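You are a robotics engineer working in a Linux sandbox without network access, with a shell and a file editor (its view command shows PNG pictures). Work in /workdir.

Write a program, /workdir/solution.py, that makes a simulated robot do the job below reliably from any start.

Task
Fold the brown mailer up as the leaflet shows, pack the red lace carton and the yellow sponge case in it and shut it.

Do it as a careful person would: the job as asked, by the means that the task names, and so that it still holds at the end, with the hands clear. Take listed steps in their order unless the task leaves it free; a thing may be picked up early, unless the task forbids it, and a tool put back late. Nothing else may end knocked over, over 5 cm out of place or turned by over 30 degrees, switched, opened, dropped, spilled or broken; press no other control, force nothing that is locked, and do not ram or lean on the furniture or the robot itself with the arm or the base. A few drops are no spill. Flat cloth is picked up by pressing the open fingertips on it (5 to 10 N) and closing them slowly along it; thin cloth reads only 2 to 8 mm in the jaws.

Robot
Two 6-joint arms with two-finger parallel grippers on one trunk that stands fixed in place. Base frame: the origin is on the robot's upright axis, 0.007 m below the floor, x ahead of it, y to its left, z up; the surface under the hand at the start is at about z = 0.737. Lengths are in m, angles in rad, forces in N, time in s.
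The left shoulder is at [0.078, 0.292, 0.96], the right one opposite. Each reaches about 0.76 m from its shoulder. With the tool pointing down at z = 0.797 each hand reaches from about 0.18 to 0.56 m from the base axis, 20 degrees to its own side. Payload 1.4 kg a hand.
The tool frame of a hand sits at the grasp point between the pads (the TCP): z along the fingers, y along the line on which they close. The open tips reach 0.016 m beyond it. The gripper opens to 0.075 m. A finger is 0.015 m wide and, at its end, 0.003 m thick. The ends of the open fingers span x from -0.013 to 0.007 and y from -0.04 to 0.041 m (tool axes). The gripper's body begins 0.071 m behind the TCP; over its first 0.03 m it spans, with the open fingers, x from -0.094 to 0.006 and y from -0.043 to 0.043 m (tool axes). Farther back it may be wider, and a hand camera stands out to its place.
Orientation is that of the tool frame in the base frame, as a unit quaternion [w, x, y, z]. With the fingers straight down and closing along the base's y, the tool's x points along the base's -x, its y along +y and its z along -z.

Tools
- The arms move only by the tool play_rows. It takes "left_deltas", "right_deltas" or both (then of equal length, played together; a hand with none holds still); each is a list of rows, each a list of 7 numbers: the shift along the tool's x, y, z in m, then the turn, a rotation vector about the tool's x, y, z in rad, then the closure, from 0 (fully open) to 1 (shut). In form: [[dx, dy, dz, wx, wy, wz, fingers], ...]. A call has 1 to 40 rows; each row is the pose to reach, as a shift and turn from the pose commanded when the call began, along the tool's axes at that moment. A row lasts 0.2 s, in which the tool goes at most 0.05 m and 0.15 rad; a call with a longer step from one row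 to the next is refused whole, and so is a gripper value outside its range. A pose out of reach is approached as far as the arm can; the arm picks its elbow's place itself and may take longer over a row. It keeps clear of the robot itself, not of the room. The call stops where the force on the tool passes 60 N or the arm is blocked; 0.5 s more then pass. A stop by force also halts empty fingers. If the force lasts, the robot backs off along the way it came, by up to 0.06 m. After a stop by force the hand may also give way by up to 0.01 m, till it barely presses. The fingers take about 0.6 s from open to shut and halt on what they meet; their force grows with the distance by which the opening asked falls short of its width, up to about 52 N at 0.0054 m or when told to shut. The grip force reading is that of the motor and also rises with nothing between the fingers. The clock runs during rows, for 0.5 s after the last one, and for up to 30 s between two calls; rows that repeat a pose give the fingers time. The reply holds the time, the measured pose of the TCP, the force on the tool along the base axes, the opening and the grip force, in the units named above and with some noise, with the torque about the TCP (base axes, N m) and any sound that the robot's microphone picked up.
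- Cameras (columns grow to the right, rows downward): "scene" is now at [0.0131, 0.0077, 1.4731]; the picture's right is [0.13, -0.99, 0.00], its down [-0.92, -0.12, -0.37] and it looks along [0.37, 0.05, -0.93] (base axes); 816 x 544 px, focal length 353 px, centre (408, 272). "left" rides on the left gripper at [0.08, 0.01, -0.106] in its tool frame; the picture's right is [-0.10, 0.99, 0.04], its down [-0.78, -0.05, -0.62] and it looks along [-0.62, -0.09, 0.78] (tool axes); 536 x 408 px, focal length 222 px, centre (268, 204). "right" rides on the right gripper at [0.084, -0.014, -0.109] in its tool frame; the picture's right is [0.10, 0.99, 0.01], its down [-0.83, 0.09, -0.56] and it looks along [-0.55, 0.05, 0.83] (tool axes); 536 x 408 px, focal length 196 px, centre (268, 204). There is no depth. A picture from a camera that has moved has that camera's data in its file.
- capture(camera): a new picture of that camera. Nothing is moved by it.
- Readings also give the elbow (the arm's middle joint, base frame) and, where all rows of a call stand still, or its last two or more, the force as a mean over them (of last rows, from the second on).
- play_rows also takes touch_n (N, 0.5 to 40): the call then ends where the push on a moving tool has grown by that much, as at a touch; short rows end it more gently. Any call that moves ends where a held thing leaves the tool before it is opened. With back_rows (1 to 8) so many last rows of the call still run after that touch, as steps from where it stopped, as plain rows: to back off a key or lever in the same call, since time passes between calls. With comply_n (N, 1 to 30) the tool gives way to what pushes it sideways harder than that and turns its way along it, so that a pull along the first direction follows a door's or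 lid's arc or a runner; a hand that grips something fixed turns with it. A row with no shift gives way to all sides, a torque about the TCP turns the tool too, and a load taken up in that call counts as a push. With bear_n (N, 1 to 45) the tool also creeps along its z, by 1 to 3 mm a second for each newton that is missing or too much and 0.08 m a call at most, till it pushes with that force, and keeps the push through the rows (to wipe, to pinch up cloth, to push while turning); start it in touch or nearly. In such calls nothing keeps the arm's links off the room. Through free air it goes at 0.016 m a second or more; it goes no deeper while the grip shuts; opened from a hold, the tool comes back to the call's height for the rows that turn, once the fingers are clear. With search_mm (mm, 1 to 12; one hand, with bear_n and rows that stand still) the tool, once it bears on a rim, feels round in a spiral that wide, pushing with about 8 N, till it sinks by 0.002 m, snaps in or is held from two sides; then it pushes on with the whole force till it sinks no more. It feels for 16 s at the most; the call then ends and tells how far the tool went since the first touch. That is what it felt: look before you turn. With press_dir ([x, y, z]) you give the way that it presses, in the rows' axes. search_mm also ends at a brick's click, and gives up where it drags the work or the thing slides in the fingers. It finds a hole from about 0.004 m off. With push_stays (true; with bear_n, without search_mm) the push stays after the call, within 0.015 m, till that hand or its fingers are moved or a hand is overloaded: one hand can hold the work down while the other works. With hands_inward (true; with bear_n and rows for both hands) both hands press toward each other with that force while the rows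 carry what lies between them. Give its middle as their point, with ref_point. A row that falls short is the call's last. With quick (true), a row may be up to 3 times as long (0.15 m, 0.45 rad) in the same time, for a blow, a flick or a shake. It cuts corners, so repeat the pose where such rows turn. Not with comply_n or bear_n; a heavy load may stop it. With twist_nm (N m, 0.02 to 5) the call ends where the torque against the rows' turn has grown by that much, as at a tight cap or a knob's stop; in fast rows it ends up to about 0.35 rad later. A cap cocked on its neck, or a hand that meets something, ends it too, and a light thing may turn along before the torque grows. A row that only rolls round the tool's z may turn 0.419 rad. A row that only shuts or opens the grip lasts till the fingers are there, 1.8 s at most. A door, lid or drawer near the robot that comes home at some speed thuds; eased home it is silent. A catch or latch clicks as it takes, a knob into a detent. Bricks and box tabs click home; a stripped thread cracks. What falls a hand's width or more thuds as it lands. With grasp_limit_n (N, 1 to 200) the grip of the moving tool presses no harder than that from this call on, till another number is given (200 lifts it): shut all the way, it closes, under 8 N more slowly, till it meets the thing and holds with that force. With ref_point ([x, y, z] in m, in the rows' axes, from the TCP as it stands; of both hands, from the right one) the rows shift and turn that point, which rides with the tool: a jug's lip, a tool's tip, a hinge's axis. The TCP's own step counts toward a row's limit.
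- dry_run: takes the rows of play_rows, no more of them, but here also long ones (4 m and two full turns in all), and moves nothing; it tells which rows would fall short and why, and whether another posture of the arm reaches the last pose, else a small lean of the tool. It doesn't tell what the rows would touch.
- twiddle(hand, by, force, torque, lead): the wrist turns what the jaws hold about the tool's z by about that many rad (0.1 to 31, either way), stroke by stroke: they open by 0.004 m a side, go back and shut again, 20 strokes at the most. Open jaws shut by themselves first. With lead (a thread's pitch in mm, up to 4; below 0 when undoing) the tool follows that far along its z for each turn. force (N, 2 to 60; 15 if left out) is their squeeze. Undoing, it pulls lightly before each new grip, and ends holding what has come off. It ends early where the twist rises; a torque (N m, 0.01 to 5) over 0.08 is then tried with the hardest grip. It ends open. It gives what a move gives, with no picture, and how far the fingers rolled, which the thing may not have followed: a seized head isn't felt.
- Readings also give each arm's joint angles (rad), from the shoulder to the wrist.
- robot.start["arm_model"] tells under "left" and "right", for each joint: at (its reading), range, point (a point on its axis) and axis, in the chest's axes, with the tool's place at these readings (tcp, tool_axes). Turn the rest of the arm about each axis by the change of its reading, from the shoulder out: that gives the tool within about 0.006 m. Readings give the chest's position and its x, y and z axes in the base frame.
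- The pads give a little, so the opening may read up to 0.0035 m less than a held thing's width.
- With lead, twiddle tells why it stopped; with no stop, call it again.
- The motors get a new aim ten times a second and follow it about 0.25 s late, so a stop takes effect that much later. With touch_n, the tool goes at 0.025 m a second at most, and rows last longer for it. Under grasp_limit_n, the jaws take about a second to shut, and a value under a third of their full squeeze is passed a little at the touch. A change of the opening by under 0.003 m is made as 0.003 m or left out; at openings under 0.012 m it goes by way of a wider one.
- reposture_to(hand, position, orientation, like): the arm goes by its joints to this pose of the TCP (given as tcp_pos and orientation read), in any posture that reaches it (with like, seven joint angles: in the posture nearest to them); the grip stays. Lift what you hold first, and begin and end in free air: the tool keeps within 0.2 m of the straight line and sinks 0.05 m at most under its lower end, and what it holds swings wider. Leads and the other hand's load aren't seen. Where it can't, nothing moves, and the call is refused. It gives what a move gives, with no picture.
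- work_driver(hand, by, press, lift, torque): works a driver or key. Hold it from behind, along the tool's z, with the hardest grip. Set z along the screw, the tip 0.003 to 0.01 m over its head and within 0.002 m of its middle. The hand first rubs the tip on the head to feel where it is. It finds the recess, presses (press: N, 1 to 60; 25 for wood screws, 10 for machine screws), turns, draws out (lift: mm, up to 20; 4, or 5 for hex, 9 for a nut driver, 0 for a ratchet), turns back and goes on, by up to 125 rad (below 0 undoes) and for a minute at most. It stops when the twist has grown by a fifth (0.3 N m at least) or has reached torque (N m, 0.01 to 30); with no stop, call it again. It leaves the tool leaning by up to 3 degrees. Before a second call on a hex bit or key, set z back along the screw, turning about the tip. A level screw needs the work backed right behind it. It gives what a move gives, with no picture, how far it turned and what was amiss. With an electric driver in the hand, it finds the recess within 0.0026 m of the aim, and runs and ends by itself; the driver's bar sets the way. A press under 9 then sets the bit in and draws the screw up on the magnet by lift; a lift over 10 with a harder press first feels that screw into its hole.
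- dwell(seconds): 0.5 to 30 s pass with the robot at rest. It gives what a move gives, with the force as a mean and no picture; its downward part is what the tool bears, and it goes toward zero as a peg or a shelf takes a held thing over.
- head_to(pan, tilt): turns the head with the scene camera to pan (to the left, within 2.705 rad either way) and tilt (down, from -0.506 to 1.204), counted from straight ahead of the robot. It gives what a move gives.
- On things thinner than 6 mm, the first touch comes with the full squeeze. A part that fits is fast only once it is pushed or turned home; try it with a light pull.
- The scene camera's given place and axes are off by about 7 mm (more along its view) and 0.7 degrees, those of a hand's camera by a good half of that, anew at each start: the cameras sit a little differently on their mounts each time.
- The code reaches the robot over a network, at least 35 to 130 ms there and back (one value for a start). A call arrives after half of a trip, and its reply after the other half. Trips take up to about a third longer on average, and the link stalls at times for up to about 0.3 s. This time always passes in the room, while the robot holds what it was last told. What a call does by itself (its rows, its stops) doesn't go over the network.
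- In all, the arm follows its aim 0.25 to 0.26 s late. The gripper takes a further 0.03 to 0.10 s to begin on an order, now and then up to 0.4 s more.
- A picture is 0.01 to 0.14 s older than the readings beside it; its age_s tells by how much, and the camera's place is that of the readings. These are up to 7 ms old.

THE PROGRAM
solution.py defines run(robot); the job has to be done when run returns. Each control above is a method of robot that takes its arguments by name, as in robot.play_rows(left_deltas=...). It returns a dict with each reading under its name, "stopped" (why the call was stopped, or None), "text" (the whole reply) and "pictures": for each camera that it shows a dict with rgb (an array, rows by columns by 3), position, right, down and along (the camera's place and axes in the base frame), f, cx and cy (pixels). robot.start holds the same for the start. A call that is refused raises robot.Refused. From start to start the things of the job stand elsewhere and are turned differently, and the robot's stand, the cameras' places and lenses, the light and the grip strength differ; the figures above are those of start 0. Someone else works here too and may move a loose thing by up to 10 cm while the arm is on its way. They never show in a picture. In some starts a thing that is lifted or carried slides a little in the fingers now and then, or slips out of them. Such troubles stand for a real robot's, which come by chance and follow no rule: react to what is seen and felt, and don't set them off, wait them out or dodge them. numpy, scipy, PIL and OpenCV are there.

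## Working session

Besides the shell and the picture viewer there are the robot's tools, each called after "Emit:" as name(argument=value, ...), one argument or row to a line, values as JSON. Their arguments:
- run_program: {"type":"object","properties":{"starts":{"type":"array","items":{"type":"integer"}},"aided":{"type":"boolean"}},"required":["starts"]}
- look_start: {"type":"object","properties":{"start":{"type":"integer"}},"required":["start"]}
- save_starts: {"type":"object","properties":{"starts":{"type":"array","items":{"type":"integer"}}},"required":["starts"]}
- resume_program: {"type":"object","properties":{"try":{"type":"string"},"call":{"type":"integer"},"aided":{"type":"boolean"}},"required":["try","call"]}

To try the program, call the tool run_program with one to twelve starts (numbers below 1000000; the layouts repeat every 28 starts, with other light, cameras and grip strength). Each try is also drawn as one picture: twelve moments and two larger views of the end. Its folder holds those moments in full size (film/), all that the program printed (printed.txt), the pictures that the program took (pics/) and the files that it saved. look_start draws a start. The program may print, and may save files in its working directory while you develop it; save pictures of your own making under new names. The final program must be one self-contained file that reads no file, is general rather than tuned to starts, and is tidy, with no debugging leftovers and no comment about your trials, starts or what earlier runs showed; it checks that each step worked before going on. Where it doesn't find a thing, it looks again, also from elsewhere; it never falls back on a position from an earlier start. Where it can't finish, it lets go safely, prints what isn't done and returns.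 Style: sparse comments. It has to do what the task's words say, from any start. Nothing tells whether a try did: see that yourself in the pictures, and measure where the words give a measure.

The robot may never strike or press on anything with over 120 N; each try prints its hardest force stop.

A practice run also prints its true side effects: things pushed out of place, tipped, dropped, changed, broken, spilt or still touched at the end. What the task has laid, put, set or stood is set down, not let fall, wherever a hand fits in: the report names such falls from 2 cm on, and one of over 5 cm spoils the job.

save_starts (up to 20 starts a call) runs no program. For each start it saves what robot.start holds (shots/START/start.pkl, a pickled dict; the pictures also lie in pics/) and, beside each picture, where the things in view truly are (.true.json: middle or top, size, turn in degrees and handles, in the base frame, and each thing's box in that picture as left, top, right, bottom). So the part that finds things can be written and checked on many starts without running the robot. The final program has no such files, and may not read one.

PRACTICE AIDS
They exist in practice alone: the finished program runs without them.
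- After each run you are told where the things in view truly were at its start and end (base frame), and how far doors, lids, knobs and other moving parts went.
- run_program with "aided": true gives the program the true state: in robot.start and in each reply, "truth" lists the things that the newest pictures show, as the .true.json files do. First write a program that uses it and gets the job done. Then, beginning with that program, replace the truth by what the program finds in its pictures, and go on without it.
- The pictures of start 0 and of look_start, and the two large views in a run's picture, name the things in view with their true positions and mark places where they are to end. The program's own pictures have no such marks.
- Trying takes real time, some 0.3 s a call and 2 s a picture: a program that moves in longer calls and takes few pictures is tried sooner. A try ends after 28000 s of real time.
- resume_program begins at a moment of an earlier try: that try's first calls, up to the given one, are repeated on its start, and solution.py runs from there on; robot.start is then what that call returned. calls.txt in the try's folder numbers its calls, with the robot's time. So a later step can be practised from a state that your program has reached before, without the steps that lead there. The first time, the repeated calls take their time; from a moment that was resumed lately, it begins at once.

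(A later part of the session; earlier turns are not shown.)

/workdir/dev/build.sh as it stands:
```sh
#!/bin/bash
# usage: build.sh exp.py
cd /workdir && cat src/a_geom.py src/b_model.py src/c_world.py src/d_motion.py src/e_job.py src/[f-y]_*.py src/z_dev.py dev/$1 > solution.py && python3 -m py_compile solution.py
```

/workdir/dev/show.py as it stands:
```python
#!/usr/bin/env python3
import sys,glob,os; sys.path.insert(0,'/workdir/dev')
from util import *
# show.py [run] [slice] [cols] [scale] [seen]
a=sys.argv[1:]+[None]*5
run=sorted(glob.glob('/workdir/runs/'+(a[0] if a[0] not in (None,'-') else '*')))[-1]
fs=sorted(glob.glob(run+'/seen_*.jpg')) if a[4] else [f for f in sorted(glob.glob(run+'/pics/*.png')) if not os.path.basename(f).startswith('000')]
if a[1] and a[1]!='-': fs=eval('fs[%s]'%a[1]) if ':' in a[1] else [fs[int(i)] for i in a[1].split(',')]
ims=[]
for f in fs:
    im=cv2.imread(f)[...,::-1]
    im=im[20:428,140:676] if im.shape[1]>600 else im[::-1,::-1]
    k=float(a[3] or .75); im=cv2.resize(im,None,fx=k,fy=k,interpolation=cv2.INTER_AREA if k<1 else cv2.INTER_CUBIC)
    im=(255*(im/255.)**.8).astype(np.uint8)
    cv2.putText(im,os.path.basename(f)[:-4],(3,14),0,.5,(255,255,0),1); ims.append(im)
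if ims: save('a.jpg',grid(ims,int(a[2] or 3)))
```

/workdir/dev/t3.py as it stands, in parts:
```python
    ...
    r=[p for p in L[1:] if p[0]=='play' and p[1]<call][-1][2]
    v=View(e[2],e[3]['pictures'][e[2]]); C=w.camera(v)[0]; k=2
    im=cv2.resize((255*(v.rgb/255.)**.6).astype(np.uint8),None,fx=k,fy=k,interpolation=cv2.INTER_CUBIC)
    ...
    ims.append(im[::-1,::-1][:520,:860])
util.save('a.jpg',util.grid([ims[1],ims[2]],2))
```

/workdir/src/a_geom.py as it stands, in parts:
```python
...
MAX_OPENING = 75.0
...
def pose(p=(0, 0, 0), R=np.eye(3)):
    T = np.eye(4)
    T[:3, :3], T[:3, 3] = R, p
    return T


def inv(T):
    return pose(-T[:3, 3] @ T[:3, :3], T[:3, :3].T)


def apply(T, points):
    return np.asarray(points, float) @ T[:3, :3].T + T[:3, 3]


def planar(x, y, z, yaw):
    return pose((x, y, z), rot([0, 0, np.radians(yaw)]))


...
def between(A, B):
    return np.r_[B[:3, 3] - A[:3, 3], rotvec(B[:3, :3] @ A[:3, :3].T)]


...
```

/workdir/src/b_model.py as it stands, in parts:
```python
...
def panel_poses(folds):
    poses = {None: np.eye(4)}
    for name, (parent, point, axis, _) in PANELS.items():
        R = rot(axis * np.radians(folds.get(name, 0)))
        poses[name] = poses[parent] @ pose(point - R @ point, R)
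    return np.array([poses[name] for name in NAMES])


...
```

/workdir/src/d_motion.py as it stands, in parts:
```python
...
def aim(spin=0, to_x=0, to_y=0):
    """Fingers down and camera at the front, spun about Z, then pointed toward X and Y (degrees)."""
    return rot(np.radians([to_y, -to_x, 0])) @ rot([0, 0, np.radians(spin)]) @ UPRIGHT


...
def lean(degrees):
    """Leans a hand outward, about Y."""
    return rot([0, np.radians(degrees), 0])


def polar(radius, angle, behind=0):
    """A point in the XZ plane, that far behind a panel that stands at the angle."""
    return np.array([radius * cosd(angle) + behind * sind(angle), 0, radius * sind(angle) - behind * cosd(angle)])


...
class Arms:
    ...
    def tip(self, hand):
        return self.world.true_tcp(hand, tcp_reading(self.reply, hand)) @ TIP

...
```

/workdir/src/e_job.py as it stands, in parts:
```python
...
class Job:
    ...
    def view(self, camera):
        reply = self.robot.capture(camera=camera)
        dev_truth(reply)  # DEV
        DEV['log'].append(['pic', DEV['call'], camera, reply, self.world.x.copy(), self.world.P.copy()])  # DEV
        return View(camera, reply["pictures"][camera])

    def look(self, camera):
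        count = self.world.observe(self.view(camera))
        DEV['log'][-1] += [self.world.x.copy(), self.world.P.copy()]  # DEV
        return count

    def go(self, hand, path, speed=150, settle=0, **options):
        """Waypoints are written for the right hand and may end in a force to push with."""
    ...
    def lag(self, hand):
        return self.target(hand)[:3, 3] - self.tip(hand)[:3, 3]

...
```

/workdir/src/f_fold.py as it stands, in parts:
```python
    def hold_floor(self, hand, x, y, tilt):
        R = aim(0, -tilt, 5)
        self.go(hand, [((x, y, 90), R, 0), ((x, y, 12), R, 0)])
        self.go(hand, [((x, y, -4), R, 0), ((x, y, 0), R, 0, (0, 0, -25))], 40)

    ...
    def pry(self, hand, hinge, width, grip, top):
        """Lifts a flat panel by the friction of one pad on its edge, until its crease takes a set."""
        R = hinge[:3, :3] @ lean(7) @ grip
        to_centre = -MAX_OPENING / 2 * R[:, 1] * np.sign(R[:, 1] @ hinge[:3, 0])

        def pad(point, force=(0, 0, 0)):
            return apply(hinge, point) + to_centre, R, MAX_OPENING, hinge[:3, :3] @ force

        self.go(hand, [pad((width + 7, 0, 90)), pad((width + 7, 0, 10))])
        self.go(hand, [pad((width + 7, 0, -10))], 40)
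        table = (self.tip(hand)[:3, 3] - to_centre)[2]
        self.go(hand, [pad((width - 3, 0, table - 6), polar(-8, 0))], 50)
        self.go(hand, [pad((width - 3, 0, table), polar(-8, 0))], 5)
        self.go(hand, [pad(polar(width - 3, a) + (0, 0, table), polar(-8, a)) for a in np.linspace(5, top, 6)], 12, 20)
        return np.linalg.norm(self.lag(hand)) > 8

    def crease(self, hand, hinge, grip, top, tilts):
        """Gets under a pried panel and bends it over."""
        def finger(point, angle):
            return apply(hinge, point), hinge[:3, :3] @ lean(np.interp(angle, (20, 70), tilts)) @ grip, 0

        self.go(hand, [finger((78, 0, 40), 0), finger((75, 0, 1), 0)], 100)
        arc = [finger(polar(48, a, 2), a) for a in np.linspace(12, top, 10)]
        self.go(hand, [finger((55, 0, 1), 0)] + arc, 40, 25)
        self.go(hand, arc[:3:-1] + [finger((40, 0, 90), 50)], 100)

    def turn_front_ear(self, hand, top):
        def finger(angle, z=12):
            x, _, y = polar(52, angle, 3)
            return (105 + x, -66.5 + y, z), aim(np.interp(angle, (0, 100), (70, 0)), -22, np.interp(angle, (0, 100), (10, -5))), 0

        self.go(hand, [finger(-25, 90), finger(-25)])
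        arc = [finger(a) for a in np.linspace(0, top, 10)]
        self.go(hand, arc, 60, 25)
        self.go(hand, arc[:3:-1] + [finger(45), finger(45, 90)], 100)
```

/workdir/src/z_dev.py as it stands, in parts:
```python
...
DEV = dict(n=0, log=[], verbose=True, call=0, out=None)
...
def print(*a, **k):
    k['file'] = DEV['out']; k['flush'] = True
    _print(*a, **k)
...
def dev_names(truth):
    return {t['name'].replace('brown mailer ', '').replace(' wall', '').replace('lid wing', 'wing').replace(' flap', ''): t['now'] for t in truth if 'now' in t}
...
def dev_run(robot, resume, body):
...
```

View /workdir/start0/pics/000_scene.png

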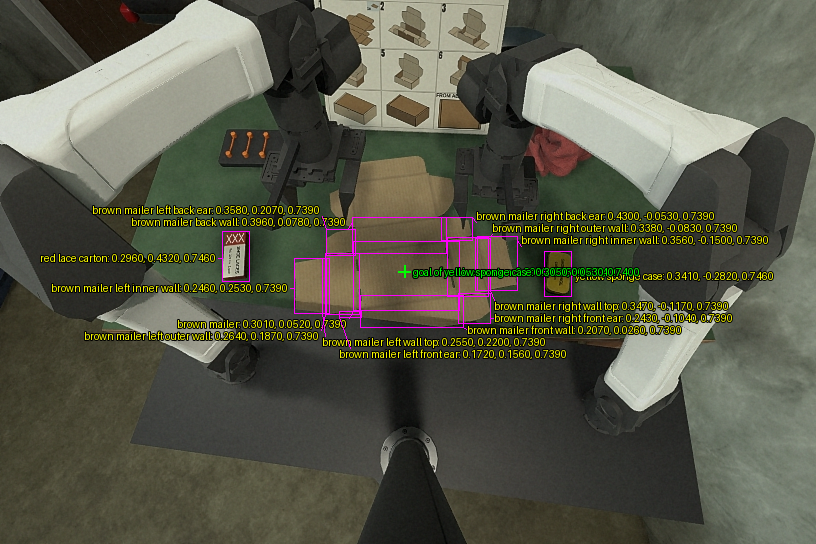

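View /workdir/runs/026_start13/film.png

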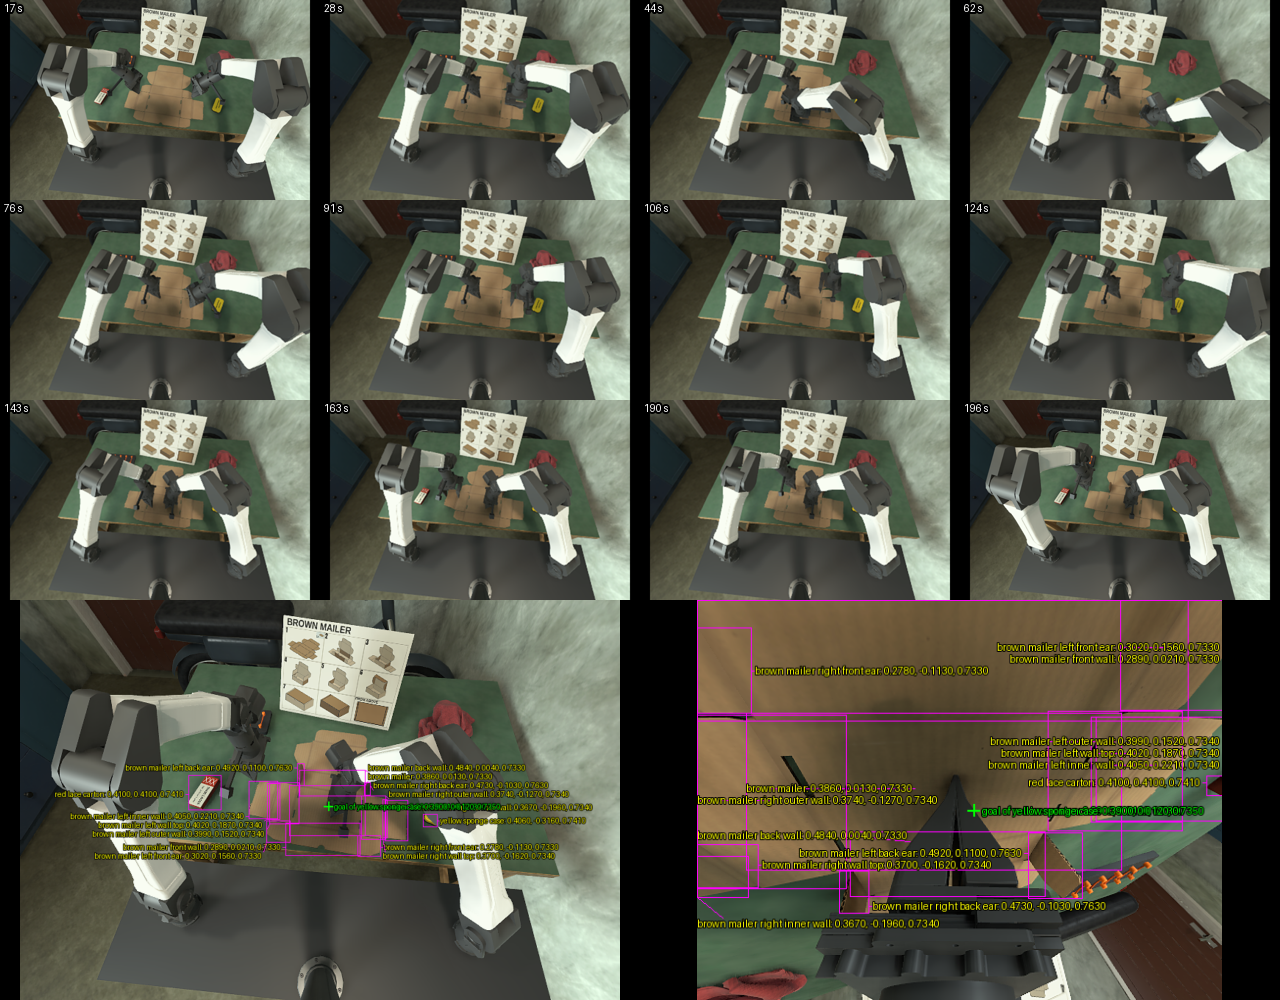

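```bash
cd /workdir; python3 dev/show.py 026_start13 0:2 2 1.2; cat runs/026_start13/log.txt | cut -c1-170 | head -50
```

```text
#18 t20 | L [-1,30,41] e[-1,0,1] F[-5,-8,2] w40 
#19 t21 | R [191,70,41] e[1,0,1] F[1,-2,1] w75 
  TRUE [0.386, 0.013, 0.733] -95.0 tilt 0 
#21 t22 | L [-1,30,21] e[-1,0,1] F[4,6,-2] w40 
#22 t24 | R [231,1,128] e[1,1,-2] F[-1,2,-1] w75 
  TRUE [0.386, 0.013, 0.733] -95.0 tilt 0 
#24 t26 | R [199,0,100] e[-1,0,0] F[2,-5,0] w75 
#25 t28 | L [-30,40,13] e[0,0,1] F[-1,0,2] w0 
#26 t30 | L [-31,36,-1] e[23,2,26] F[-5,2,26] w0 
#27 t32 | R [39,-101,13] e[-1,-2,-1] F[0,0,2] w75 
#28 t34 | R [40,-101,-3] e[0,-1,3] F[4,-2,8] w75 
#29 t35 | l [-31,38,0] e[24,4,27] F[-6,1,27] w0 | R [41,-97,-3] e[4,-28,3] F[0,-17,15] w75 
#30 t37 | R [41,-97,-1] e[3,-28,-2] F[-4,-13,6] w75 
#31 t44 | R [38,-67,23] e[0,-1,-1] F[0,0,-2] w75 
False
#32 t45 | R [38,-82,51] e[1,0,-2] F[-1,2,-3] w75 
#33 t47 | R [40,-141,3] e[0,0,2] F[1,-1,2] w0 
#34 t56 | R [40,-26,26] e[0,0,1] F[1,-2,2] w0 
#35 t58 | R [40,-26,26] e[0,0,1] F[2,-2,2] w0 
#36 t60 | R [41,-105,90] e[1,1,0] F[0,0,-2] w0 
  TRUE [0.386, 0.013, 0.733] -95.0 tilt 0 
#38 t62 | R [151,-91,12] e[0,0,0] F[0,-1,3] w0 
#39 t71 | R [66,-33,11] e[0,-1,-1] F[-1,3,-2] w0 
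#40 t73 | R [66,-33,11] e[0,-1,-1] F[-1,2,-1] w0 
#41 t76 | R [144,-33,89] e[0,-2,-1] F[1,-1,0] w0 
  TRUE [0.386, 0.013, 0.733] -95.0 tilt 0 
#43 t78 | R [208,2,15] e[-1,2,0] F[-1,-2,2] w75 
#44 t80 | R [209,0,0] e[-1,0,5] F[0,-1,15] w74 
#45 t81 | R [204,-1,-1] e[23,-3,2] F[8,0,14] w75 
#46 t83 | R [199,-1,1] e[18,-3,-2] F[3,3,3] w75 
#47 t91 | R [191,-1,39] e[18,-3,-3] F[6,0,-1] w75 Router=7 Rtop=11 Rinner=10
True
#48 t92 | R [205,-2,68] e[-1,-1,-2] F[-1,0,-2] w75 Router=0 Rtop=-0 Rinner=0
  TRUE [0.386, 0.013, 0.733] -95.0 tilt 0 
#50 t94 | R [137,88,16] e[0,0,1] F[0,-1,2] w75 
#51 t96 | R [138,87,2] e[0,-1,7] F[1,-5,15] w74 
#52 t97 | R [130,85,2] e[24,-4,2] F[8,-2,13] w75 
#53 t99 | R [126,86,3] e[20,-4,-2] F[5,1,2] w75 
#54 t106 | R [121,86,27] e[19,-2,-5] F[5,0,0] w75 Rbe=22
True
#55 t107 | R [137,85,56] e[1,-1,-2] F[0,1,-1] w75 Rbe=7
#56 t109 | R [181,89,1] e[1,1,0] F[1,-4,2] w0 
#57 t118 | R [68,87,28] e[3,-1,1] F[2,-4,2] w0 Rbe=145
#58 t120 | R [68,87,28] e[3,-1,1] F[2,-3,2] w0 
#59 t122 | R [146,88,89] e[1,0,-1] F[1,-4,-2] w0 Rbe=84
  TRUE [0.386, 0.013, 0.733] -95.0 tilt 0 Rbe=84
#61 t124 | R [211,1,111] e[1,1,1] F[-2,5,-1] w0 
#62 t127 | L [-210,0,110] e[0,0,0] F[1,5,-1] w0 
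#63 t129 | R [11,-20,13] e[1,0,1] F[1,-1,2] w0 
#64 t131 | R [12,-22,-1] e[-20,3,18] F[2,-2,22] w0 
```

View /workdir/pics/a.jpg

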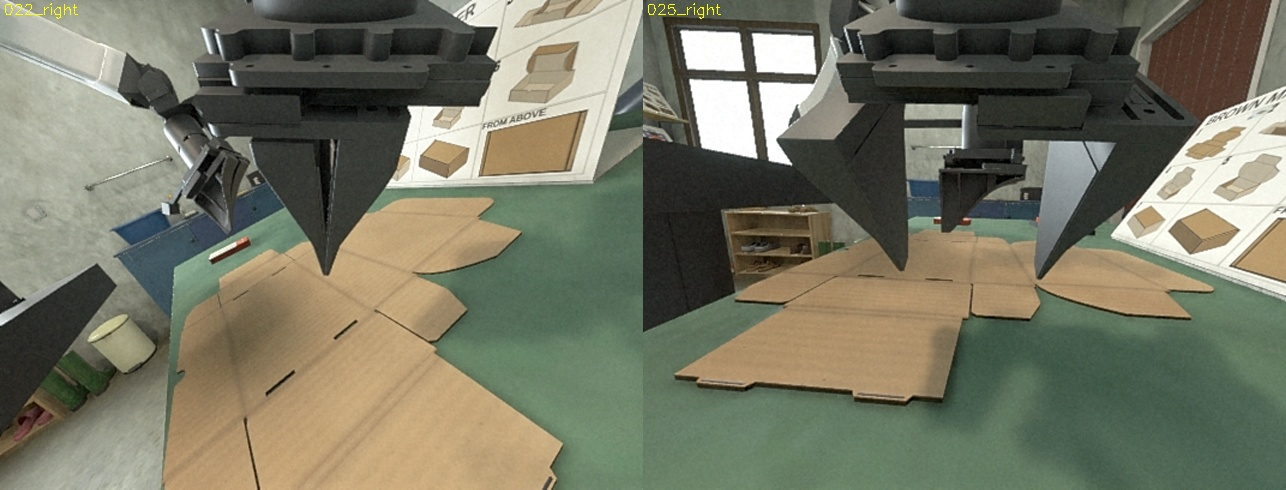

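```bash
cd /workdir; sed -i "s/for run,call,crop in .*/for run,call,crop in (('026_start13',20,None),('026_start13',23,None)):/; s/C=w.camera(v)\[0\]; k=2/C=w.camera(v)[0]; k=4/; s/ims.append(im\[::-1,::-1\].*/ims.append(im[::-1,::-1][150:900,750:1400] if call==20 else im[::-1,::-1][450:1200,750:1400])/; s/util.grid(\[ims\[1\],ims\[2\]\],2)/util.grid(ims,2)/" dev/t3.py; python3 dev/t3.py
```

```text
(no output)
```

View /workdir/pics/a.jpg

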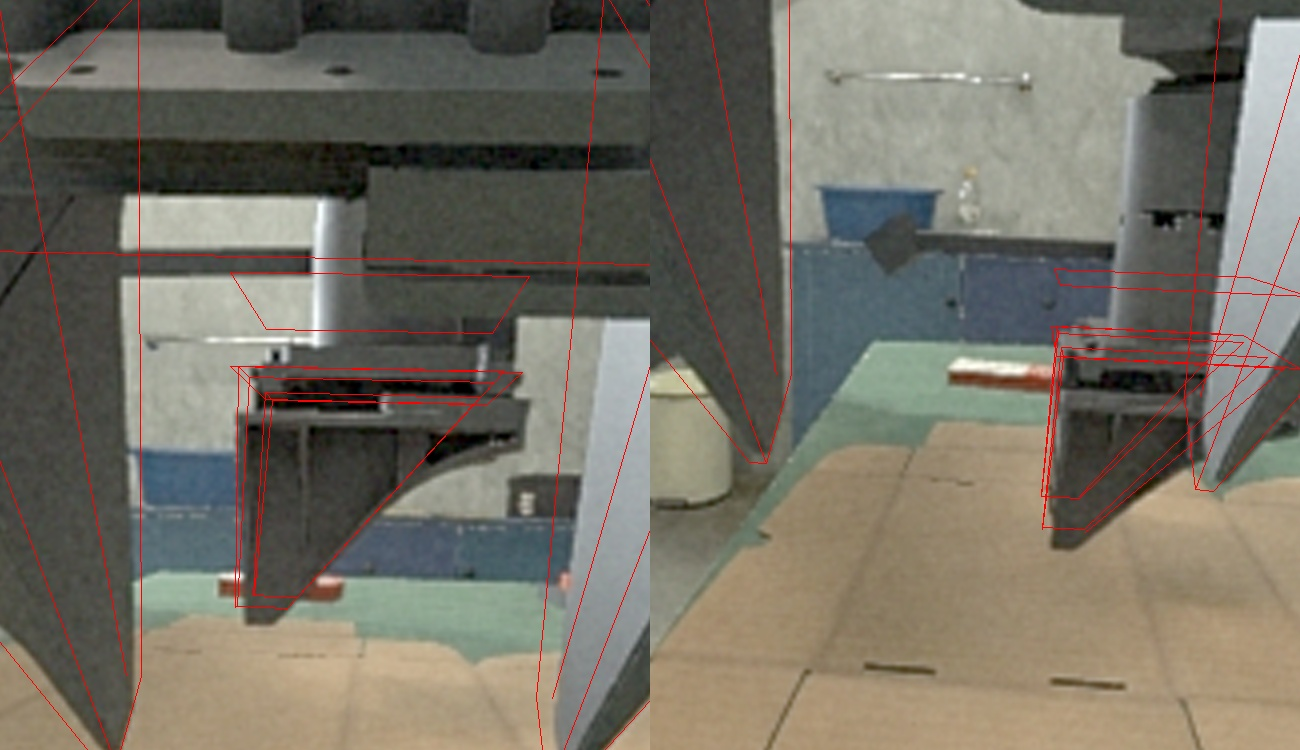

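```bash
cd /workdir; cat >> src/z_dev.py <<'EOF'
def dev_look(j, h):
    a = j.tip(h); j.look(h); b = j.tip(h)
    print('   tip moved', between(a, b)[:3], np.degrees(between(a, b)[3:]), 'play', j.world.x[j.world.PLAY][:3], np.degrees(j.world.x[j.world.PLAY][3:]))
EOF
python3 - <<'EOF'
import re
s=open('/workdir/src/f_fold.py').read()
a=s.index("        self.go(hand, [pad((width + 7, 0, 90))"); b=s.index("    def crease")
s=s[:a]+'''        self.go(hand, [pad((width + 6, 0, 90)), pad((width + 6, 0, 12))], settle=2)
        dev_look(self, hand)
        self.go(hand, [pad((width + 6, 0, 8)), pad((width + 6, 0, -4)), pad((width + 6, 0, -4), (0, 0, -12))], 40)
        table = (self.tip(hand)[:3, 3] - to_centre)[2]
        self.go(hand, [pad((width - 3, 0, table), (-7, 0, -10))], 50)
        for fz in (-5, 0, 4, 8):
            self.go(hand, [pad((width - 3, 0, table), (-7, 0, fz))], 3)
        self.go(hand, [pad(polar(width - 3, a) + (0, 0, table), polar(-7, a)) for a in np.linspace(8, top, 6)], 12, 20)
        held = np.linalg.norm(self.lag(hand)) > 8
        self.go(hand, [pad(polar(width + 12, top)), pad(polar(width + 12, top) + (0, 0, 30))], 80)
        return held

'''+s[b:]
open('/workdir/src/f_fold.py','w').write(s)
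EOF
cat > dev/x.py <<'EOF'
def body(j):
    j.go('right',[((200,0,100),aim(90,0,0),75)])
    j.hold_floor('left',30,40,30)
    FRONT=planar(40,-66.5,0,-90); EAR=planar(105,88,0,0); FLAP=planar(160,0,0,0)
    if not j.pry('right',FRONT,63,aim(180),27): return
    j.crease('right',FRONT,aim(180),150,(12,30)); j.view('right')
    j.turn_front_ear('right',143); j.view('right')
def run(robot): dev_run(robot, ('006_start13',17), body)
EOF
dev/build.sh x.py
```

```text
(no output)
```

Emit:
resume_program(
  try="006_start13",
  call=17,
  aided=true,
)

```text
start 13: the program ran to its end; ended at 45 s after 13 calls; force stops 0; side effects: mailer is still touched; picture: runs/027_start13/film.png
truly, at the start (base frame, m): brown mailer middle [0.386, 0.013, 0.733], turned -95.0 degrees; red lace carton middle [0.41, 0.41, 0.741], turned 165.0 degrees; brown mailer inside top [0.39, 0.013, 0.735], turned -95.0 degrees; yellow sponge case middle [0.406, -0.316, 0.741], turned -24.0 degrees; brown mailer right front ear middle [0.278, -0.113, 0.733], turned to -0.0 degrees (shut 90.0, open 0.0); brown mailer left wall top middle [0.402, 0.187, 0.733], turned to 0.0 degrees (shut 90.0, open 0.0); brown mailer left outer wall middle [0.399, 0.152, 0.733], turned to 0.0 degrees (shut 90.0, open 0.0); brown mailer left front ear middle [0.302, 0.156, 0.733], turned to -0.0 degrees (shut 90.0, open 0.0); brown mailer right outer wall middle [0.374, -0.126, 0.733], turned to 0.0 degrees (shut 90.0, open 0.0); brown mailer left inner wall middle [0.405, 0.221, 0.733], turned to 0.0 degrees (shut 90.0, open 0.0); brown mailer right wall top middle [0.371, -0.161, 0.733], turned to 0.0 degrees (shut 90.0, open 0.0); brown mailer right inner wall middle [0.368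, -0.195, 0.733], turned to 0.0 degrees (shut 90.0, open 0.0); brown mailer front wall middle [0.289, 0.022, 0.733], turned to 0.0 degrees (shut 90.0, open 0.0); brown mailer left back ear middle [0.495, 0.139, 0.733], turned to 0.0 degrees (shut 90.0, open 0.0); brown mailer right back ear middle [0.471, -0.13, 0.733], turned to 0.0 degrees (shut 90.0, open 0.0); brown mailer back wall middle [0.484, 0.004, 0.733], turned to -0.0 degrees (shut 90.0, open 0.0)
truly, at the end (base frame, m): brown mailer middle [0.386, 0.013, 0.733], turned -95.0 degrees; brown mailer inside top [0.39, 0.013, 0.735], turned -95.0 degrees; yellow sponge case middle [0.406, -0.316, 0.741], turned -24.0 degrees; brown mailer back wall middle [0.484, 0.004, 0.733], turned to 0.0 degrees (shut 90.0, open 0.0); brown mailer front wall middle [0.289, 0.022, 0.734], turned to 0.5 degrees (shut 90.0, open 0.0); brown mailer left outer wall middle [0.399, 0.152, 0.733], turned to 0.0 degrees (shut 90.0, open 0.0); brown mailer left back ear middle [0.495, 0.139, 0.733], turned to 0.0 degrees (shut 90.0, open 0.0); brown mailer right front ear middle [0.278, -0.113, 0.734], turned to -0.0 degrees (shut 90.0, open 0.0); brown mailer left wall top middle [0.402, 0.187, 0.733], turned to -0.0 degrees (shut 90.0, open 0.0); brown mailer lid middle [0.58, -0.004, 0.733], turned to -0.0 degrees (shut 90.0, open 0.0); brown mailer right outer wall middle [0.374, -0.127, 0.733], turned to 0.0 degrees (shut 90.0, open 0.0); brown mailer left front ear middle [0.302, 0.156, 0.734], turned to -0.0 degrees (shut 90.0, open 0.0); brown mailer left inner wall middle [0.405, 0.221, 0.733], turned to -0.0 degrees (shut 90.0, open 0.0); brown mailer left lid wing middle [0.592, 0.116, 0.733], turned to 0.0 degrees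 (shut 90.0, open 0.0); brown mailer right back ear middle [0.471, -0.13, 0.733], turned to 0.0 degrees (shut 90.0, open 0.0); brown mailer right wall top middle [0.371, -0.161, 0.733], turned to -0.0 degrees (shut 90.0, open 0.0)
truly, parts that move: brown mailer right front ear turns from 90 (shut) to 0 (open) degrees: -0 at the start, -0 to -0 on the way, -0 at the end; brown mailer left wall top turns from 90 (shut) to 0 (open) degrees: 0 at the start, 0 to 0 on the way, -0 at the end; brown mailer left outer wall turns from 90 (shut) to 0 (open) degrees: 0 at the start, 0 to 0 on the way, 0 at the end; brown mailer left front ear turns from 90 (shut) to 0 (open) degrees: -0 at the start, -0 to -0 on the way, -0 at the end; brown mailer right outer wall turns from 90 (shut) to 0 (open) degrees: 0 at the start, 0 to 0 on the way, 0 at the end; brown mailer left inner wall turns from 90 (shut) to 0 (open) degrees: 0 at the start, 0 to 0 on the way, -0 at the end; brown mailer right wall top turns from 90 (shut) to 0 (open) degrees: 0 at the start, 0 to 0 on the way, -0 at the end; brown mailer right inner wall turns from 90 (shut) to 0 (open) degrees: 0 at the start, 0 to 0 on the way, -0 at the end
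```

```bash
cd /workdir; dev/log
```

```text
/workdir/runs/027_start13
#18 t20 | R [200,0,100] e[0,0,0] F[-4,6,-2] w75 
#19 t22 | L [-29,40,14] e[1,0,2] F[-1,0,2] w0 
#20 t24 | L [-30,37,0] e[25,2,27] F[-4,-1,26] w0 
#21 t27 | R [40,-100,17] e[0,-1,0] F[2,-1,0] w75 
  TRUE [0.386, 0.013, 0.733] -95.0 tilt 0 
  seen 1 right 62 of 163 [384.6  15.6 734.  -94.8] 
   tip moved [ 2.  -1.9  0.6] [ 0.1 -0.2  0. ] play [-0.3  0.  -0.2] [-0.  0.  0.]
#23 t29 | R [40,-100,3] e[1,3,8] F[2,-1,15] w75 
#24 t30 | R [41,-92,3] e[4,-16,2] F[2,-5,8] w75 
#25 t32 | R [41,-91,4] e[4,-17,0] F[-2,-3,7] w75 
#26 t33 | R [41,-90,4] e[3,-19,-2] F[-3,-3,2] w75 
#27 t35 | R [41,-90,4] e[3,-20,-3] F[-1,-7,3] w75 
#28 t36 | R [41,-89,6] e[2,-21,-4] F[1,-7,0] w75 front=1
#29 t44 | R [37,-70,30] e[0,-1,-1] F[-1,-1,-2] w75 
#30 t45 | R [41,-96,67] e[1,0,-1] F[1,0,-2] w75 
```

```bash
cd /workdir; cat > dev/x.py <<'EOF'
def F(j,n): return dev_names(j.arms.reply['truth']).get(n,np.nan)
def body(j):
    DEV['verbose']=False
    hand='right'; hinge=planar(40,-66.5,0,-90); width=63
    for ln,f,rise in ((7,7,4),(7,12,4),(0,7,4),(14,7,4),(7,4,4)):
        R = hinge[:3, :3] @ lean(ln) @ aim(180)
        to_centre = -MAX_OPENING / 2 * R[:, 1] * np.sign(R[:, 1] @ hinge[:3, 0])
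        def pad(point, force=(0, 0, 0)):
            return apply(hinge, point) + to_centre, R, MAX_OPENING, hinge[:3, :3] @ force
        def at():
            T=j.tip(hand); return apply(inv(hinge),T[:3,3]+37.5*T[:3,1]*np.sign(T[:3,1]@hinge[:3,0]))
        j.go(hand, [pad((width + 5, 0, 40)), pad((width + 5, 0, 12))])
        j.go(hand, [pad((width + 5, 0, -4)), pad((width + 5, 0, -4), (0, 0, -12))], 40)
        table=at()[2]; print('lean',ln,'f',f,'table',at())
        j.go(hand, [pad((width - 3, 0, table), (-f, 0, -10))], 50)
        j.go(hand, [pad((width - 3, 0, table), (-f, 0, rise))], 3)
        for a in np.arange(3,28,4):
            j.go(hand, [pad(polar(width - 3, a) + (0, 0, table), polar(-f, a)+(0,0,rise))], 12)
            p=at(); w=F(j,'front'); print(a,w,p,'rel',p-polar(63,w),j.lag(hand))
            if np.linalg.norm(j.lag(hand))<5: break
        j.go(hand, [pad(polar(width + 12, a)), pad(polar(width + 12, a) + (0, 0, 30))], 80)
        print('rest',F(j,'front'))
        if F(j,'front')>1.5: break
def run(robot): dev_run(robot, ('027_start13',22), body)
EOF
dev/build.sh x.py
```

```text
(no output)
```

Emit:
resume_program(
  try="027_start13",
  call=22,
  aided=true,
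)

```text
start 13: the program ran to its end; ended at 89 s after 43 calls; force stops 0; side effects: mailer is still touched; picture: runs/028_start13/film.png
truly, at the start (base frame, m): brown mailer middle [0.386, 0.013, 0.733], turned -95.0 degrees; red lace carton middle [0.41, 0.41, 0.741], turned 165.0 degrees; brown mailer inside top [0.39, 0.013, 0.735], turned -95.0 degrees; yellow sponge case middle [0.406, -0.316, 0.741], turned -24.0 degrees; brown mailer right front ear middle [0.278, -0.113, 0.733], turned to -0.0 degrees (shut 90.0, open 0.0); brown mailer left wall top middle [0.402, 0.187, 0.733], turned to 0.0 degrees (shut 90.0, open 0.0); brown mailer left outer wall middle [0.399, 0.152, 0.733], turned to 0.0 degrees (shut 90.0, open 0.0); brown mailer left front ear middle [0.302, 0.156, 0.733], turned to -0.0 degrees (shut 90.0, open 0.0); brown mailer right outer wall middle [0.374, -0.126, 0.733], turned to 0.0 degrees (shut 90.0, open 0.0); brown mailer left inner wall middle [0.405, 0.221, 0.733], turned to 0.0 degrees (shut 90.0, open 0.0); brown mailer right wall top middle [0.371, -0.161, 0.733], turned to 0.0 degrees (shut 90.0, open 0.0); brown mailer right inner wall middle [0.368, -0.195, 0.733], turned to 0.0 degrees (shut 90.0, open 0.0); brown mailer front wall middle [0.289, 0.022, 0.733], turned to 0.0 degrees (shut 90.0, open 0.0); brown mailer left back ear middle [0.495, 0.139, 0.733], turned to 0.0 degrees (shut 90.0, open 0.0); brown mailer right back ear middle [0.471, -0.13, 0.733], turned to 0.0 degrees (shut 90.0, open 0.0); brown mailer back wall middle [0.484, 0.004, 0.733], turned to -0.0 degrees (shut 90.0, open 0.0)
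truly, at the end (base frame, m): brown mailer middle [0.388, 0.012, 0.733], turned -95.0 degrees; brown mailer inside top [0.392, 0.012, 0.735], turned -95.0 degrees; yellow sponge case middle [0.406, -0.316, 0.741], turned -24.0 degrees; brown mailer back wall middle [0.485, 0.004, 0.733], turned to 0.0 degrees (shut 90.0, open 0.0); brown mailer front wall middle [0.29, 0.02, 0.734], turned to 0.7 degrees (shut 90.0, open 0.0); brown mailer left outer wall middle [0.399, 0.152, 0.733], turned to 0.0 degrees (shut 90.0, open 0.0); brown mailer right front ear middle [0.28, -0.114, 0.734], turned to 0.0 degrees (shut 90.0, open 0.0); brown mailer left back ear middle [0.495, 0.139, 0.733], turned to 0.0 degrees (shut 90.0, open 0.0); brown mailer left wall top middle [0.402, 0.186, 0.733], turned to 0.0 degrees (shut 90.0, open 0.0); brown mailer right outer wall middle [0.376, -0.127, 0.733], turned to 0.0 degrees (shut 90.0, open 0.0); brown mailer lid middle [0.581, -0.004, 0.733], turned to -0.0 degrees (shut 90.0, open 0.0); brown mailer left front ear middle [0.302, 0.154, 0.734], turned to 0.0 degrees (shut 90.0, open 0.0); brown mailer left inner wall middle [0.404, 0.221, 0.733], turned to -0.0 degrees (shut 90.0, open 0.0); brown mailer left lid wing middle [0.593, 0.117, 0.733], turned to 0.0 degrees (shut 90.0, open 0.0); brown mailer right wall top middle [0.373, -0.162, 0.733], turned to -0.0 degrees (shut 90.0, open 0.0); brown mailer right back ear middle [0.473, -0.13, 0.733], turned to 0.0 degrees (shut 90.0, open 0.0)
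truly, parts that move: brown mailer right front ear turns from 90 (shut) to 0 (open) degrees: -0 at the start, -0 to -0 on the way, 0 at the end; brown mailer left wall top turns from 90 (shut) to 0 (open) degrees: 0 at the start, 0 to 0 on the way, 0 at the end; brown mailer left outer wall turns from 90 (shut) to 0 (open) degrees: 0 at the start, 0 to 0 on the way, 0 at the end; brown mailer left front ear turns from 90 (shut) to 0 (open) degrees: -0 at the start, -0 to -0 on the way, 0 at the end; brown mailer right outer wall turns from 90 (shut) to 0 (open) degrees: 0 at the start, 0 to 0 on the way, 0 at the end; brown mailer left inner wall turns from 90 (shut) to 0 (open) degrees: 0 at the start, 0 to 0 on the way, -0 at the end; brown mailer right wall top turns from 90 (shut) to 0 (open) degrees: 0 at the start, 0 to 0 on the way, -0 at the end; brown mailer right inner wall turns from 90 (shut) to 0 (open) degrees: 0 at the start, 0 to 0 on the way, -0 at the end
```

```bash
cd /workdir; dev/log
```

```text
/workdir/runs/028_start13
lean 7 f 7 table [69.5  0.  -1.1]
3 0.9 [60.1  0.6  1.7] rel [-2.9  0.6  0.7] [-2.7 19.4  5.3]
7 3.6 [60.3  0.2  4.5] rel [-2.6  0.2  0.6] [-2.3 19.7  6.4]
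11 0.4 [45.1  0.6  9.2] rel [-17.9   0.6   8.8] [-2.3  5.1  3.4]
15 0.4 [41.6 -2.2 14.2] rel [-21.4  -2.2  13.7] [0.6 2.1 1.7]
rest 0.4
lean 7 f 12 table [70.1  0.7 -1.5]
3 0.4 [59.   0.7  0.4] rel [-4.   0.7  0. ] [-4.3 30.9  8. ]
7 5.2 [58.8  1.2  5.4] rel [-3.9  1.2 -0.3] [-4.9 30.5  7.1]
11 7.0 [58.5  0.9  8.3] rel [-4.   0.9  0.6] [-4.6 30.2  7.9]
15 10.5 [58.1  1.  11.6] rel [-3.8  1.   0.1] [-4.7 30.   8.1]
19 -0.0 [32.2 -1.6 16.2] rel [-30.8  -1.6  16.2] [-1.5  4.9  3.1]
23 -0.0 [28.3 -3.4 21.2] rel [-34.7  -3.4  21.2] [0.3 1.6 1.1]
rest -0.0
lean 0 f 7 table [67.4  1.1  0.6]
3 -0.0 [44.9  0.8  3.5] rel [-18.1   0.8   3.5] [-2.5  4.4  1. ]
7 -0.0 [42.3 -1.3  7.1] rel [-20.7  -1.3   7.1] [-0.3  2.   1. ]
rest -0.0
lean 14 f 7 table [70.   1.1 -1.2]
3 0.7 [58.9  0.9  1.6] rel [-4.1  0.9  0.8] [-2.4 17.7  6.9]
7 3.8 [58.5  0.7  5.5] rel [-4.3  0.7  1.3] [-2.3 17.3  6.9]
11 0.6 [43.7  0.1 11.9] rel [-19.3   0.1  11.2] [-1.6  3.2  2.1]
rest 0.6
lean 7 f 4 table [69.5 -0.3 -1.3]
3 1.3 [59.8  0.8  1.3] rel [-3.2  0.8 -0.1] [-1.6 11.6  4.1]
7 4.5 [59.3  0.6  5.2] rel [-3.5  0.6  0.2] [-1.4 11.3  4.4]
11 0.7 [50.5  1.3 10. ] rel [-12.5   1.3   9.2] [-2.1  3.1  2.1]
rest 0.7
```

```bash
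cd /workdir; python3 - <<'EOF'
s=open('/workdir/src/f_fold.py').read()
a=s.index("    def pry"); b=s.index("    def turn_front_ear")
s=s[:a]+'''    def pry(self, hand, y):
        """Lifts a flat ear by the friction of one pad on its edge, until its crease takes a set."""
        R = lean(7) @ aim(0, 0, 8 * (y > 0))
        to_centre = MAX_OPENING / 2 * R[:, 1]

        def pad(radius, angle, z, force=(0, 0, 0)):
            return polar(radius, angle) + (105, y, z) + to_centre, R, MAX_OPENING, force

        self.go(hand, [pad(69, 0, 90), pad(69, 0, 12)])
        self.go(hand, [pad(69, 0, -4), pad(69, 0, -4, (0, 0, -12))], 40)
        table = (self.tip(hand)[:3, 3] - to_centre)[2]
        self.go(hand, [pad(60, 0, table, (-10, 0, -10))], 50)
        self.go(hand, [pad(60, 0, table, (-10, 0, 2))], 4)
        self.go(hand, [pad(60, a, table, polar(-10, a)) for a in np.linspace(5, 32, 6)], 15, 15)
        held = np.linalg.norm(self.lag(hand)) > 10
        self.go(hand, [pad(75, 32, 0), pad(75, 32, 30)], 80)
        return held

    def crease(self, hand, hinge, grip, top, tilts, entry=0):
        """Gets under a pried panel and bends it over."""
        def finger(point, angle):
            return apply(hinge, point), hinge[:3, :3] @ lean(np.interp(angle, (20, 70), tilts)) @ grip, 0

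        self.go(hand, [finger((78, entry, 40), 0), finger((75, entry, 1), 0)], 100)
        arc = [finger(polar(48, a, 2), a) for a in np.linspace(12, top, 10)]
        self.go(hand, [finger((50, entry, 1), 0)], 40)
        self.go(hand, [finger((53, entry / 2, 1), 0)], 40)
        self.go(hand, [finger((53, 0, 1), 0)], 40)
        self.go(hand, arc[:3], 40)
        self.go(hand, arc[3:6], 40)
        self.go(hand, arc[6:], 40, 25)
        self.go(hand, arc[:3:-1] + [finger((40, 0, 90), 50)], 100)

'''+s[b:]
open('/workdir/src/f_fold.py','w').write(s)
EOF
cat > dev/x.py <<'EOF'
def body(j):
    j.go('right',[((200,0,100),aim(0,0,0),75)])
    j.hold_floor('left',30,10,30)
    FRONT=planar(40,-66.5,0,-90); EAR=planar(105,88,0,0)
    if not j.pry('right',-88): return
    j.go('right',[((170,-100,70),aim(45,0,10),0)])
    j.crease('right',FRONT,aim(180),150,(20,30),100); j.view('right')
    j.turn_front_ear('right',143); j.view('right')
def run(robot): dev_run(robot, ('006_start13',17), body)
EOF
dev/build.sh x.py
```

```text
(no output)
```

Emit:
resume_program(
  try="006_start13",
  call=17,
  aided=true,
)

```text
start 13: the program ran to its end; ended at 78 s after 24 calls; force stops 0; side effects: mailer is still touched; picture: runs/029_start13/film.png
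truly, at the start (base frame, m): brown mailer middle [0.386, 0.013, 0.733], turned -95.0 degrees; red lace carton middle [0.41, 0.41, 0.741], turned 165.0 degrees; brown mailer inside top [0.39, 0.013, 0.735], turned -95.0 degrees; yellow sponge case middle [0.406, -0.316, 0.741], turned -24.0 degrees; brown mailer right front ear middle [0.278, -0.113, 0.733], turned to -0.0 degrees (shut 90.0, open 0.0); brown mailer left wall top middle [0.402, 0.187, 0.733], turned to 0.0 degrees (shut 90.0, open 0.0); brown mailer left outer wall middle [0.399, 0.152, 0.733], turned to 0.0 degrees (shut 90.0, open 0.0); brown mailer left front ear middle [0.302, 0.156, 0.733], turned to -0.0 degrees (shut 90.0, open 0.0); brown mailer right outer wall middle [0.374, -0.126, 0.733], turned to 0.0 degrees (shut 90.0, open 0.0); brown mailer left inner wall middle [0.405, 0.221, 0.733], turned to 0.0 degrees (shut 90.0, open 0.0); brown mailer right wall top middle [0.371, -0.161, 0.733], turned to 0.0 degrees (shut 90.0, open 0.0); brown mailer right inner wall middle [0.368, -0.195, 0.733], turned to 0.0 degrees (shut 90.0, open 0.0); brown mailer front wall middle [0.289, 0.022, 0.733], turned to 0.0 degrees (shut 90.0, open 0.0); brown mailer left back ear middle [0.495, 0.139, 0.733], turned to 0.0 degrees (shut 90.0, open 0.0); brown mailer right back ear middle [0.471, -0.13, 0.733], turned to 0.0 degrees (shut 90.0, open 0.0); brown mailer back wall middle [0.484, 0.004, 0.733], turned to -0.0 degrees (shut 90.0, open 0.0)
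truly, at the end (base frame, m): brown mailer middle [0.386, 0.013, 0.733], turned -95.0 degrees; red lace carton middle [0.41, 0.41, 0.741], turned 165.0 degrees; brown mailer inside top [0.39, 0.012, 0.735], turned -95.0 degrees; yellow sponge case middle [0.406, -0.316, 0.741], turned -24.0 degrees; brown mailer back wall middle [0.484, 0.004, 0.733], turned to 0.0 degrees (shut 90.0, open 0.0); brown mailer left outer wall middle [0.399, 0.152, 0.733], turned to 0.0 degrees (shut 90.0, open 0.0); brown mailer right outer wall middle [0.374, -0.127, 0.733], turned to 0.0 degrees (shut 90.0, open 0.0); brown mailer front wall middle [0.289, 0.021, 0.733], turned to 0.0 degrees (shut 90.0, open 0.0); brown mailer right wall top middle [0.371, -0.161, 0.733], turned to -0.0 degrees (shut 90.0, open 0.0); brown mailer right front ear middle [0.278, -0.112, 0.739], turned to 10.4 degrees (shut 90.0, open 0.0); brown mailer right inner wall middle [0.368, -0.196, 0.733], turned to -0.0 degrees (shut 90.0, open 0.0); brown mailer left back ear middle [0.495, 0.138, 0.733], turned to 0.0 degrees (shut 90.0, open 0.0); brown mailer left wall top middle [0.402, 0.187, 0.733], turned to -0.0 degrees (shut 90.0, open 0.0); brown mailer left front ear middle [0.302, 0.156, 0.733], turned to 0.0 degrees (shut 90.0, open 0.0); brown mailer right back ear middle [0.471, -0.13, 0.733], turned to 0.0 degrees (shut 90.0, open 0.0); brown mailer left inner wall middle [0.405, 0.221, 0.733], turned to -0.0 degrees (shut 90.0, open 0.0)
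truly, parts that move: brown mailer right front ear turns from 90 (shut) to 0 (open) degrees: -0 at the start, -0 to 27.1 on the way, 10.4 at the end; brown mailer left wall top turns from 90 (shut) to 0 (open) degrees: 0 at the start, 0 to 0 on the way, -0 at the end; brown mailer left outer wall turns from 90 (shut) to 0 (open) degrees: 0 at the start, 0 to 0 on the way, 0 at the end; brown mailer left front ear turns from 90 (shut) to 0 (open) degrees: -0 at the start, -0 to -0 on the way, 0 at the end; brown mailer right outer wall turns from 90 (shut) to 0 (open) degrees: 0 at the start, 0 to 0 on the way, 0 at the end; brown mailer left inner wall turns from 90 (shut) to 0 (open) degrees: 0 at the start, 0 to 0 on the way, -0 at the end; brown mailer right wall top turns from 90 (shut) to 0 (open) degrees: 0 at the start, 0 to 0 on the way, -0 at the end; brown mailer right inner wall turns from 90 (shut) to 0 (open) degrees: 0 at the start, 0 to 0 on the way, -0 at the end
```

```bash
cd /workdir; dev/log
```

```text
/workdir/runs/029_start13
#18 t20 | R [200,1,101] e[0,1,1] F[-1,5,-1] w75 
#19 t22 | L [-29,9,14] e[1,-1,2] F[-2,-5,2] w0 
#20 t24 | L [-29,6,0] e[25,1,25] F[-5,0,27] w0 
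#21 t26 | R [136,-87,20] e[-1,1,3] F[1,-3,2] w75 
#22 t28 | R [140,-87,0] e[-2,0,4] F[-1,1,6] w75 
#23 t29 | R [130,-89,0] e[24,-8,-1] F[8,-1,10] w75 
#24 t31 | R [126,-89,1] e[25,-6,-4] F[4,3,4] w75 
#25 t37 | R [120,-89,30] e[20,-6,-4] F[5,1,-1] w75 Rfe=27
#26 t39 | R [131,-89,74] e[0,-1,-1] F[4,-3,1] w75 Rfe=10
#27 t41 | R [171,-100,70] e[1,0,0] F[-3,3,0] w0 
#28 t43 | R [140,-141,2] e[0,1,1] F[0,-1,2] w0 
#29 t45 | R [141,-125,-2] e[1,-8,-3] F[-4,-3,-2] w0 Rfe=6
#30 t47 | R [108,-129,0] e[18,-10,-1] F[8,-2,2] w0 front=1 Rfe=12
#31 t49 | R [46,-117,3] e[6,2,2] F[6,0,4] w0 front=-0
#32 t51 | R [40,-103,30] e[0,0,-1] F[-2,0,-2] w0 
#33 t52 | R [41,-71,47] e[1,-1,-1] F[-3,0,-2] w0 
#34 t60 | R [40,-26,27] e[0,0,1] F[1,-1,1] w0 
#35 t62 | R [40,-106,90] e[0,0,0] F[1,0,-3] w0 
  TRUE [0.386, 0.013, 0.733] -95.0 tilt 0 Rfe=12
#37 t64 | R [152,-91,14] e[1,0,2] F[0,-1,2] w0 
#38 t73 | R [66,-33,11] e[1,0,-1] F[-2,4,-1] w0 Rfe=10
#39 t75 | R [66,-33,11] e[1,0,-1] F[0,2,-2] w0 
#40 t78 | R [144,-32,89] e[1,0,-1] F[0,-1,-2] w0 
  TRUE [0.386, 0.013, 0.733] -95.0 tilt 0 Rfe=10
```

```bash
cd /workdir; python3 - <<'EOF'
s=open('/workdir/src/f_fold.py').read()
a=s.index("    def crease"); b=s.index("    def turn_front_ear")
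s=s[:a]+'''    def lift_front(self, hand):
        """Slides one finger in under the pried ear and lifts the front wall until it takes a set."""
        R = lean(62) @ aim()

        def pad(x, angle, z=2):
            T = panel_poses({"front": angle})[1] @ pose((x, -118, z) + MAX_OPENING / 2 * R[:, 1], R)
            return T[:3, 3], T[:3, :3], MAX_OPENING

        self.go(hand, [pad(180, 0, 50), pad(176, 0, 3)], 100)
        self.go(hand, [pad(115, 0, 3), pad(98, 0, 3)], 50)
        self.go(hand, [pad(90, 10)], 40)
        self.go(hand, [pad(90, a) for a in (25, 45)], 40, 15)
        self.go(hand, [pad(90, 15), pad(185, 15, 10), pad(185, 15, 70)], 100)

    def crease(self, hand, hinge, grip, top, tilts):
        """Gets under a pried panel and bends it over."""
        def finger(point, angle):
            return apply(hinge, point), hinge[:3, :3] @ lean(np.interp(angle, (20, 70), tilts)) @ grip, 0

        self.go(hand, [finger((78, 0, 60), 0), finger((75, 0, 1), 0)], 100)
        arc = [finger(polar(48, a, 2), a) for a in np.linspace(12, top, 10)]
        self.go(hand, [finger((55, 0, 1), 0)], 40)
        self.go(hand, arc[:3], 40)
        self.go(hand, arc[3:6], 40)
        self.go(hand, arc[6:], 40, 25)
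        self.go(hand, arc[:3:-1] + [finger((40, 0, 90), 50)], 100)

'''+s[b:]
open('/workdir/src/f_fold.py','w').write(s)
EOF
cat > dev/x.py <<'EOF'
def body(j):
    FRONT=planar(40,-66.5,0,-90); EAR=planar(105,88,0,0)
    j.lift_front('right')
    j.go('right',[((150,-120,90),aim(45,0,10),0)])
    j.crease('right',FRONT,aim(180),150,(20,30)); j.view('right')
    j.turn_front_ear('right',143); j.view('right')
def run(robot): dev_run(robot, ('029_start13',26), body)
EOF
dev/build.sh x.py
```

```text
(no output)
```

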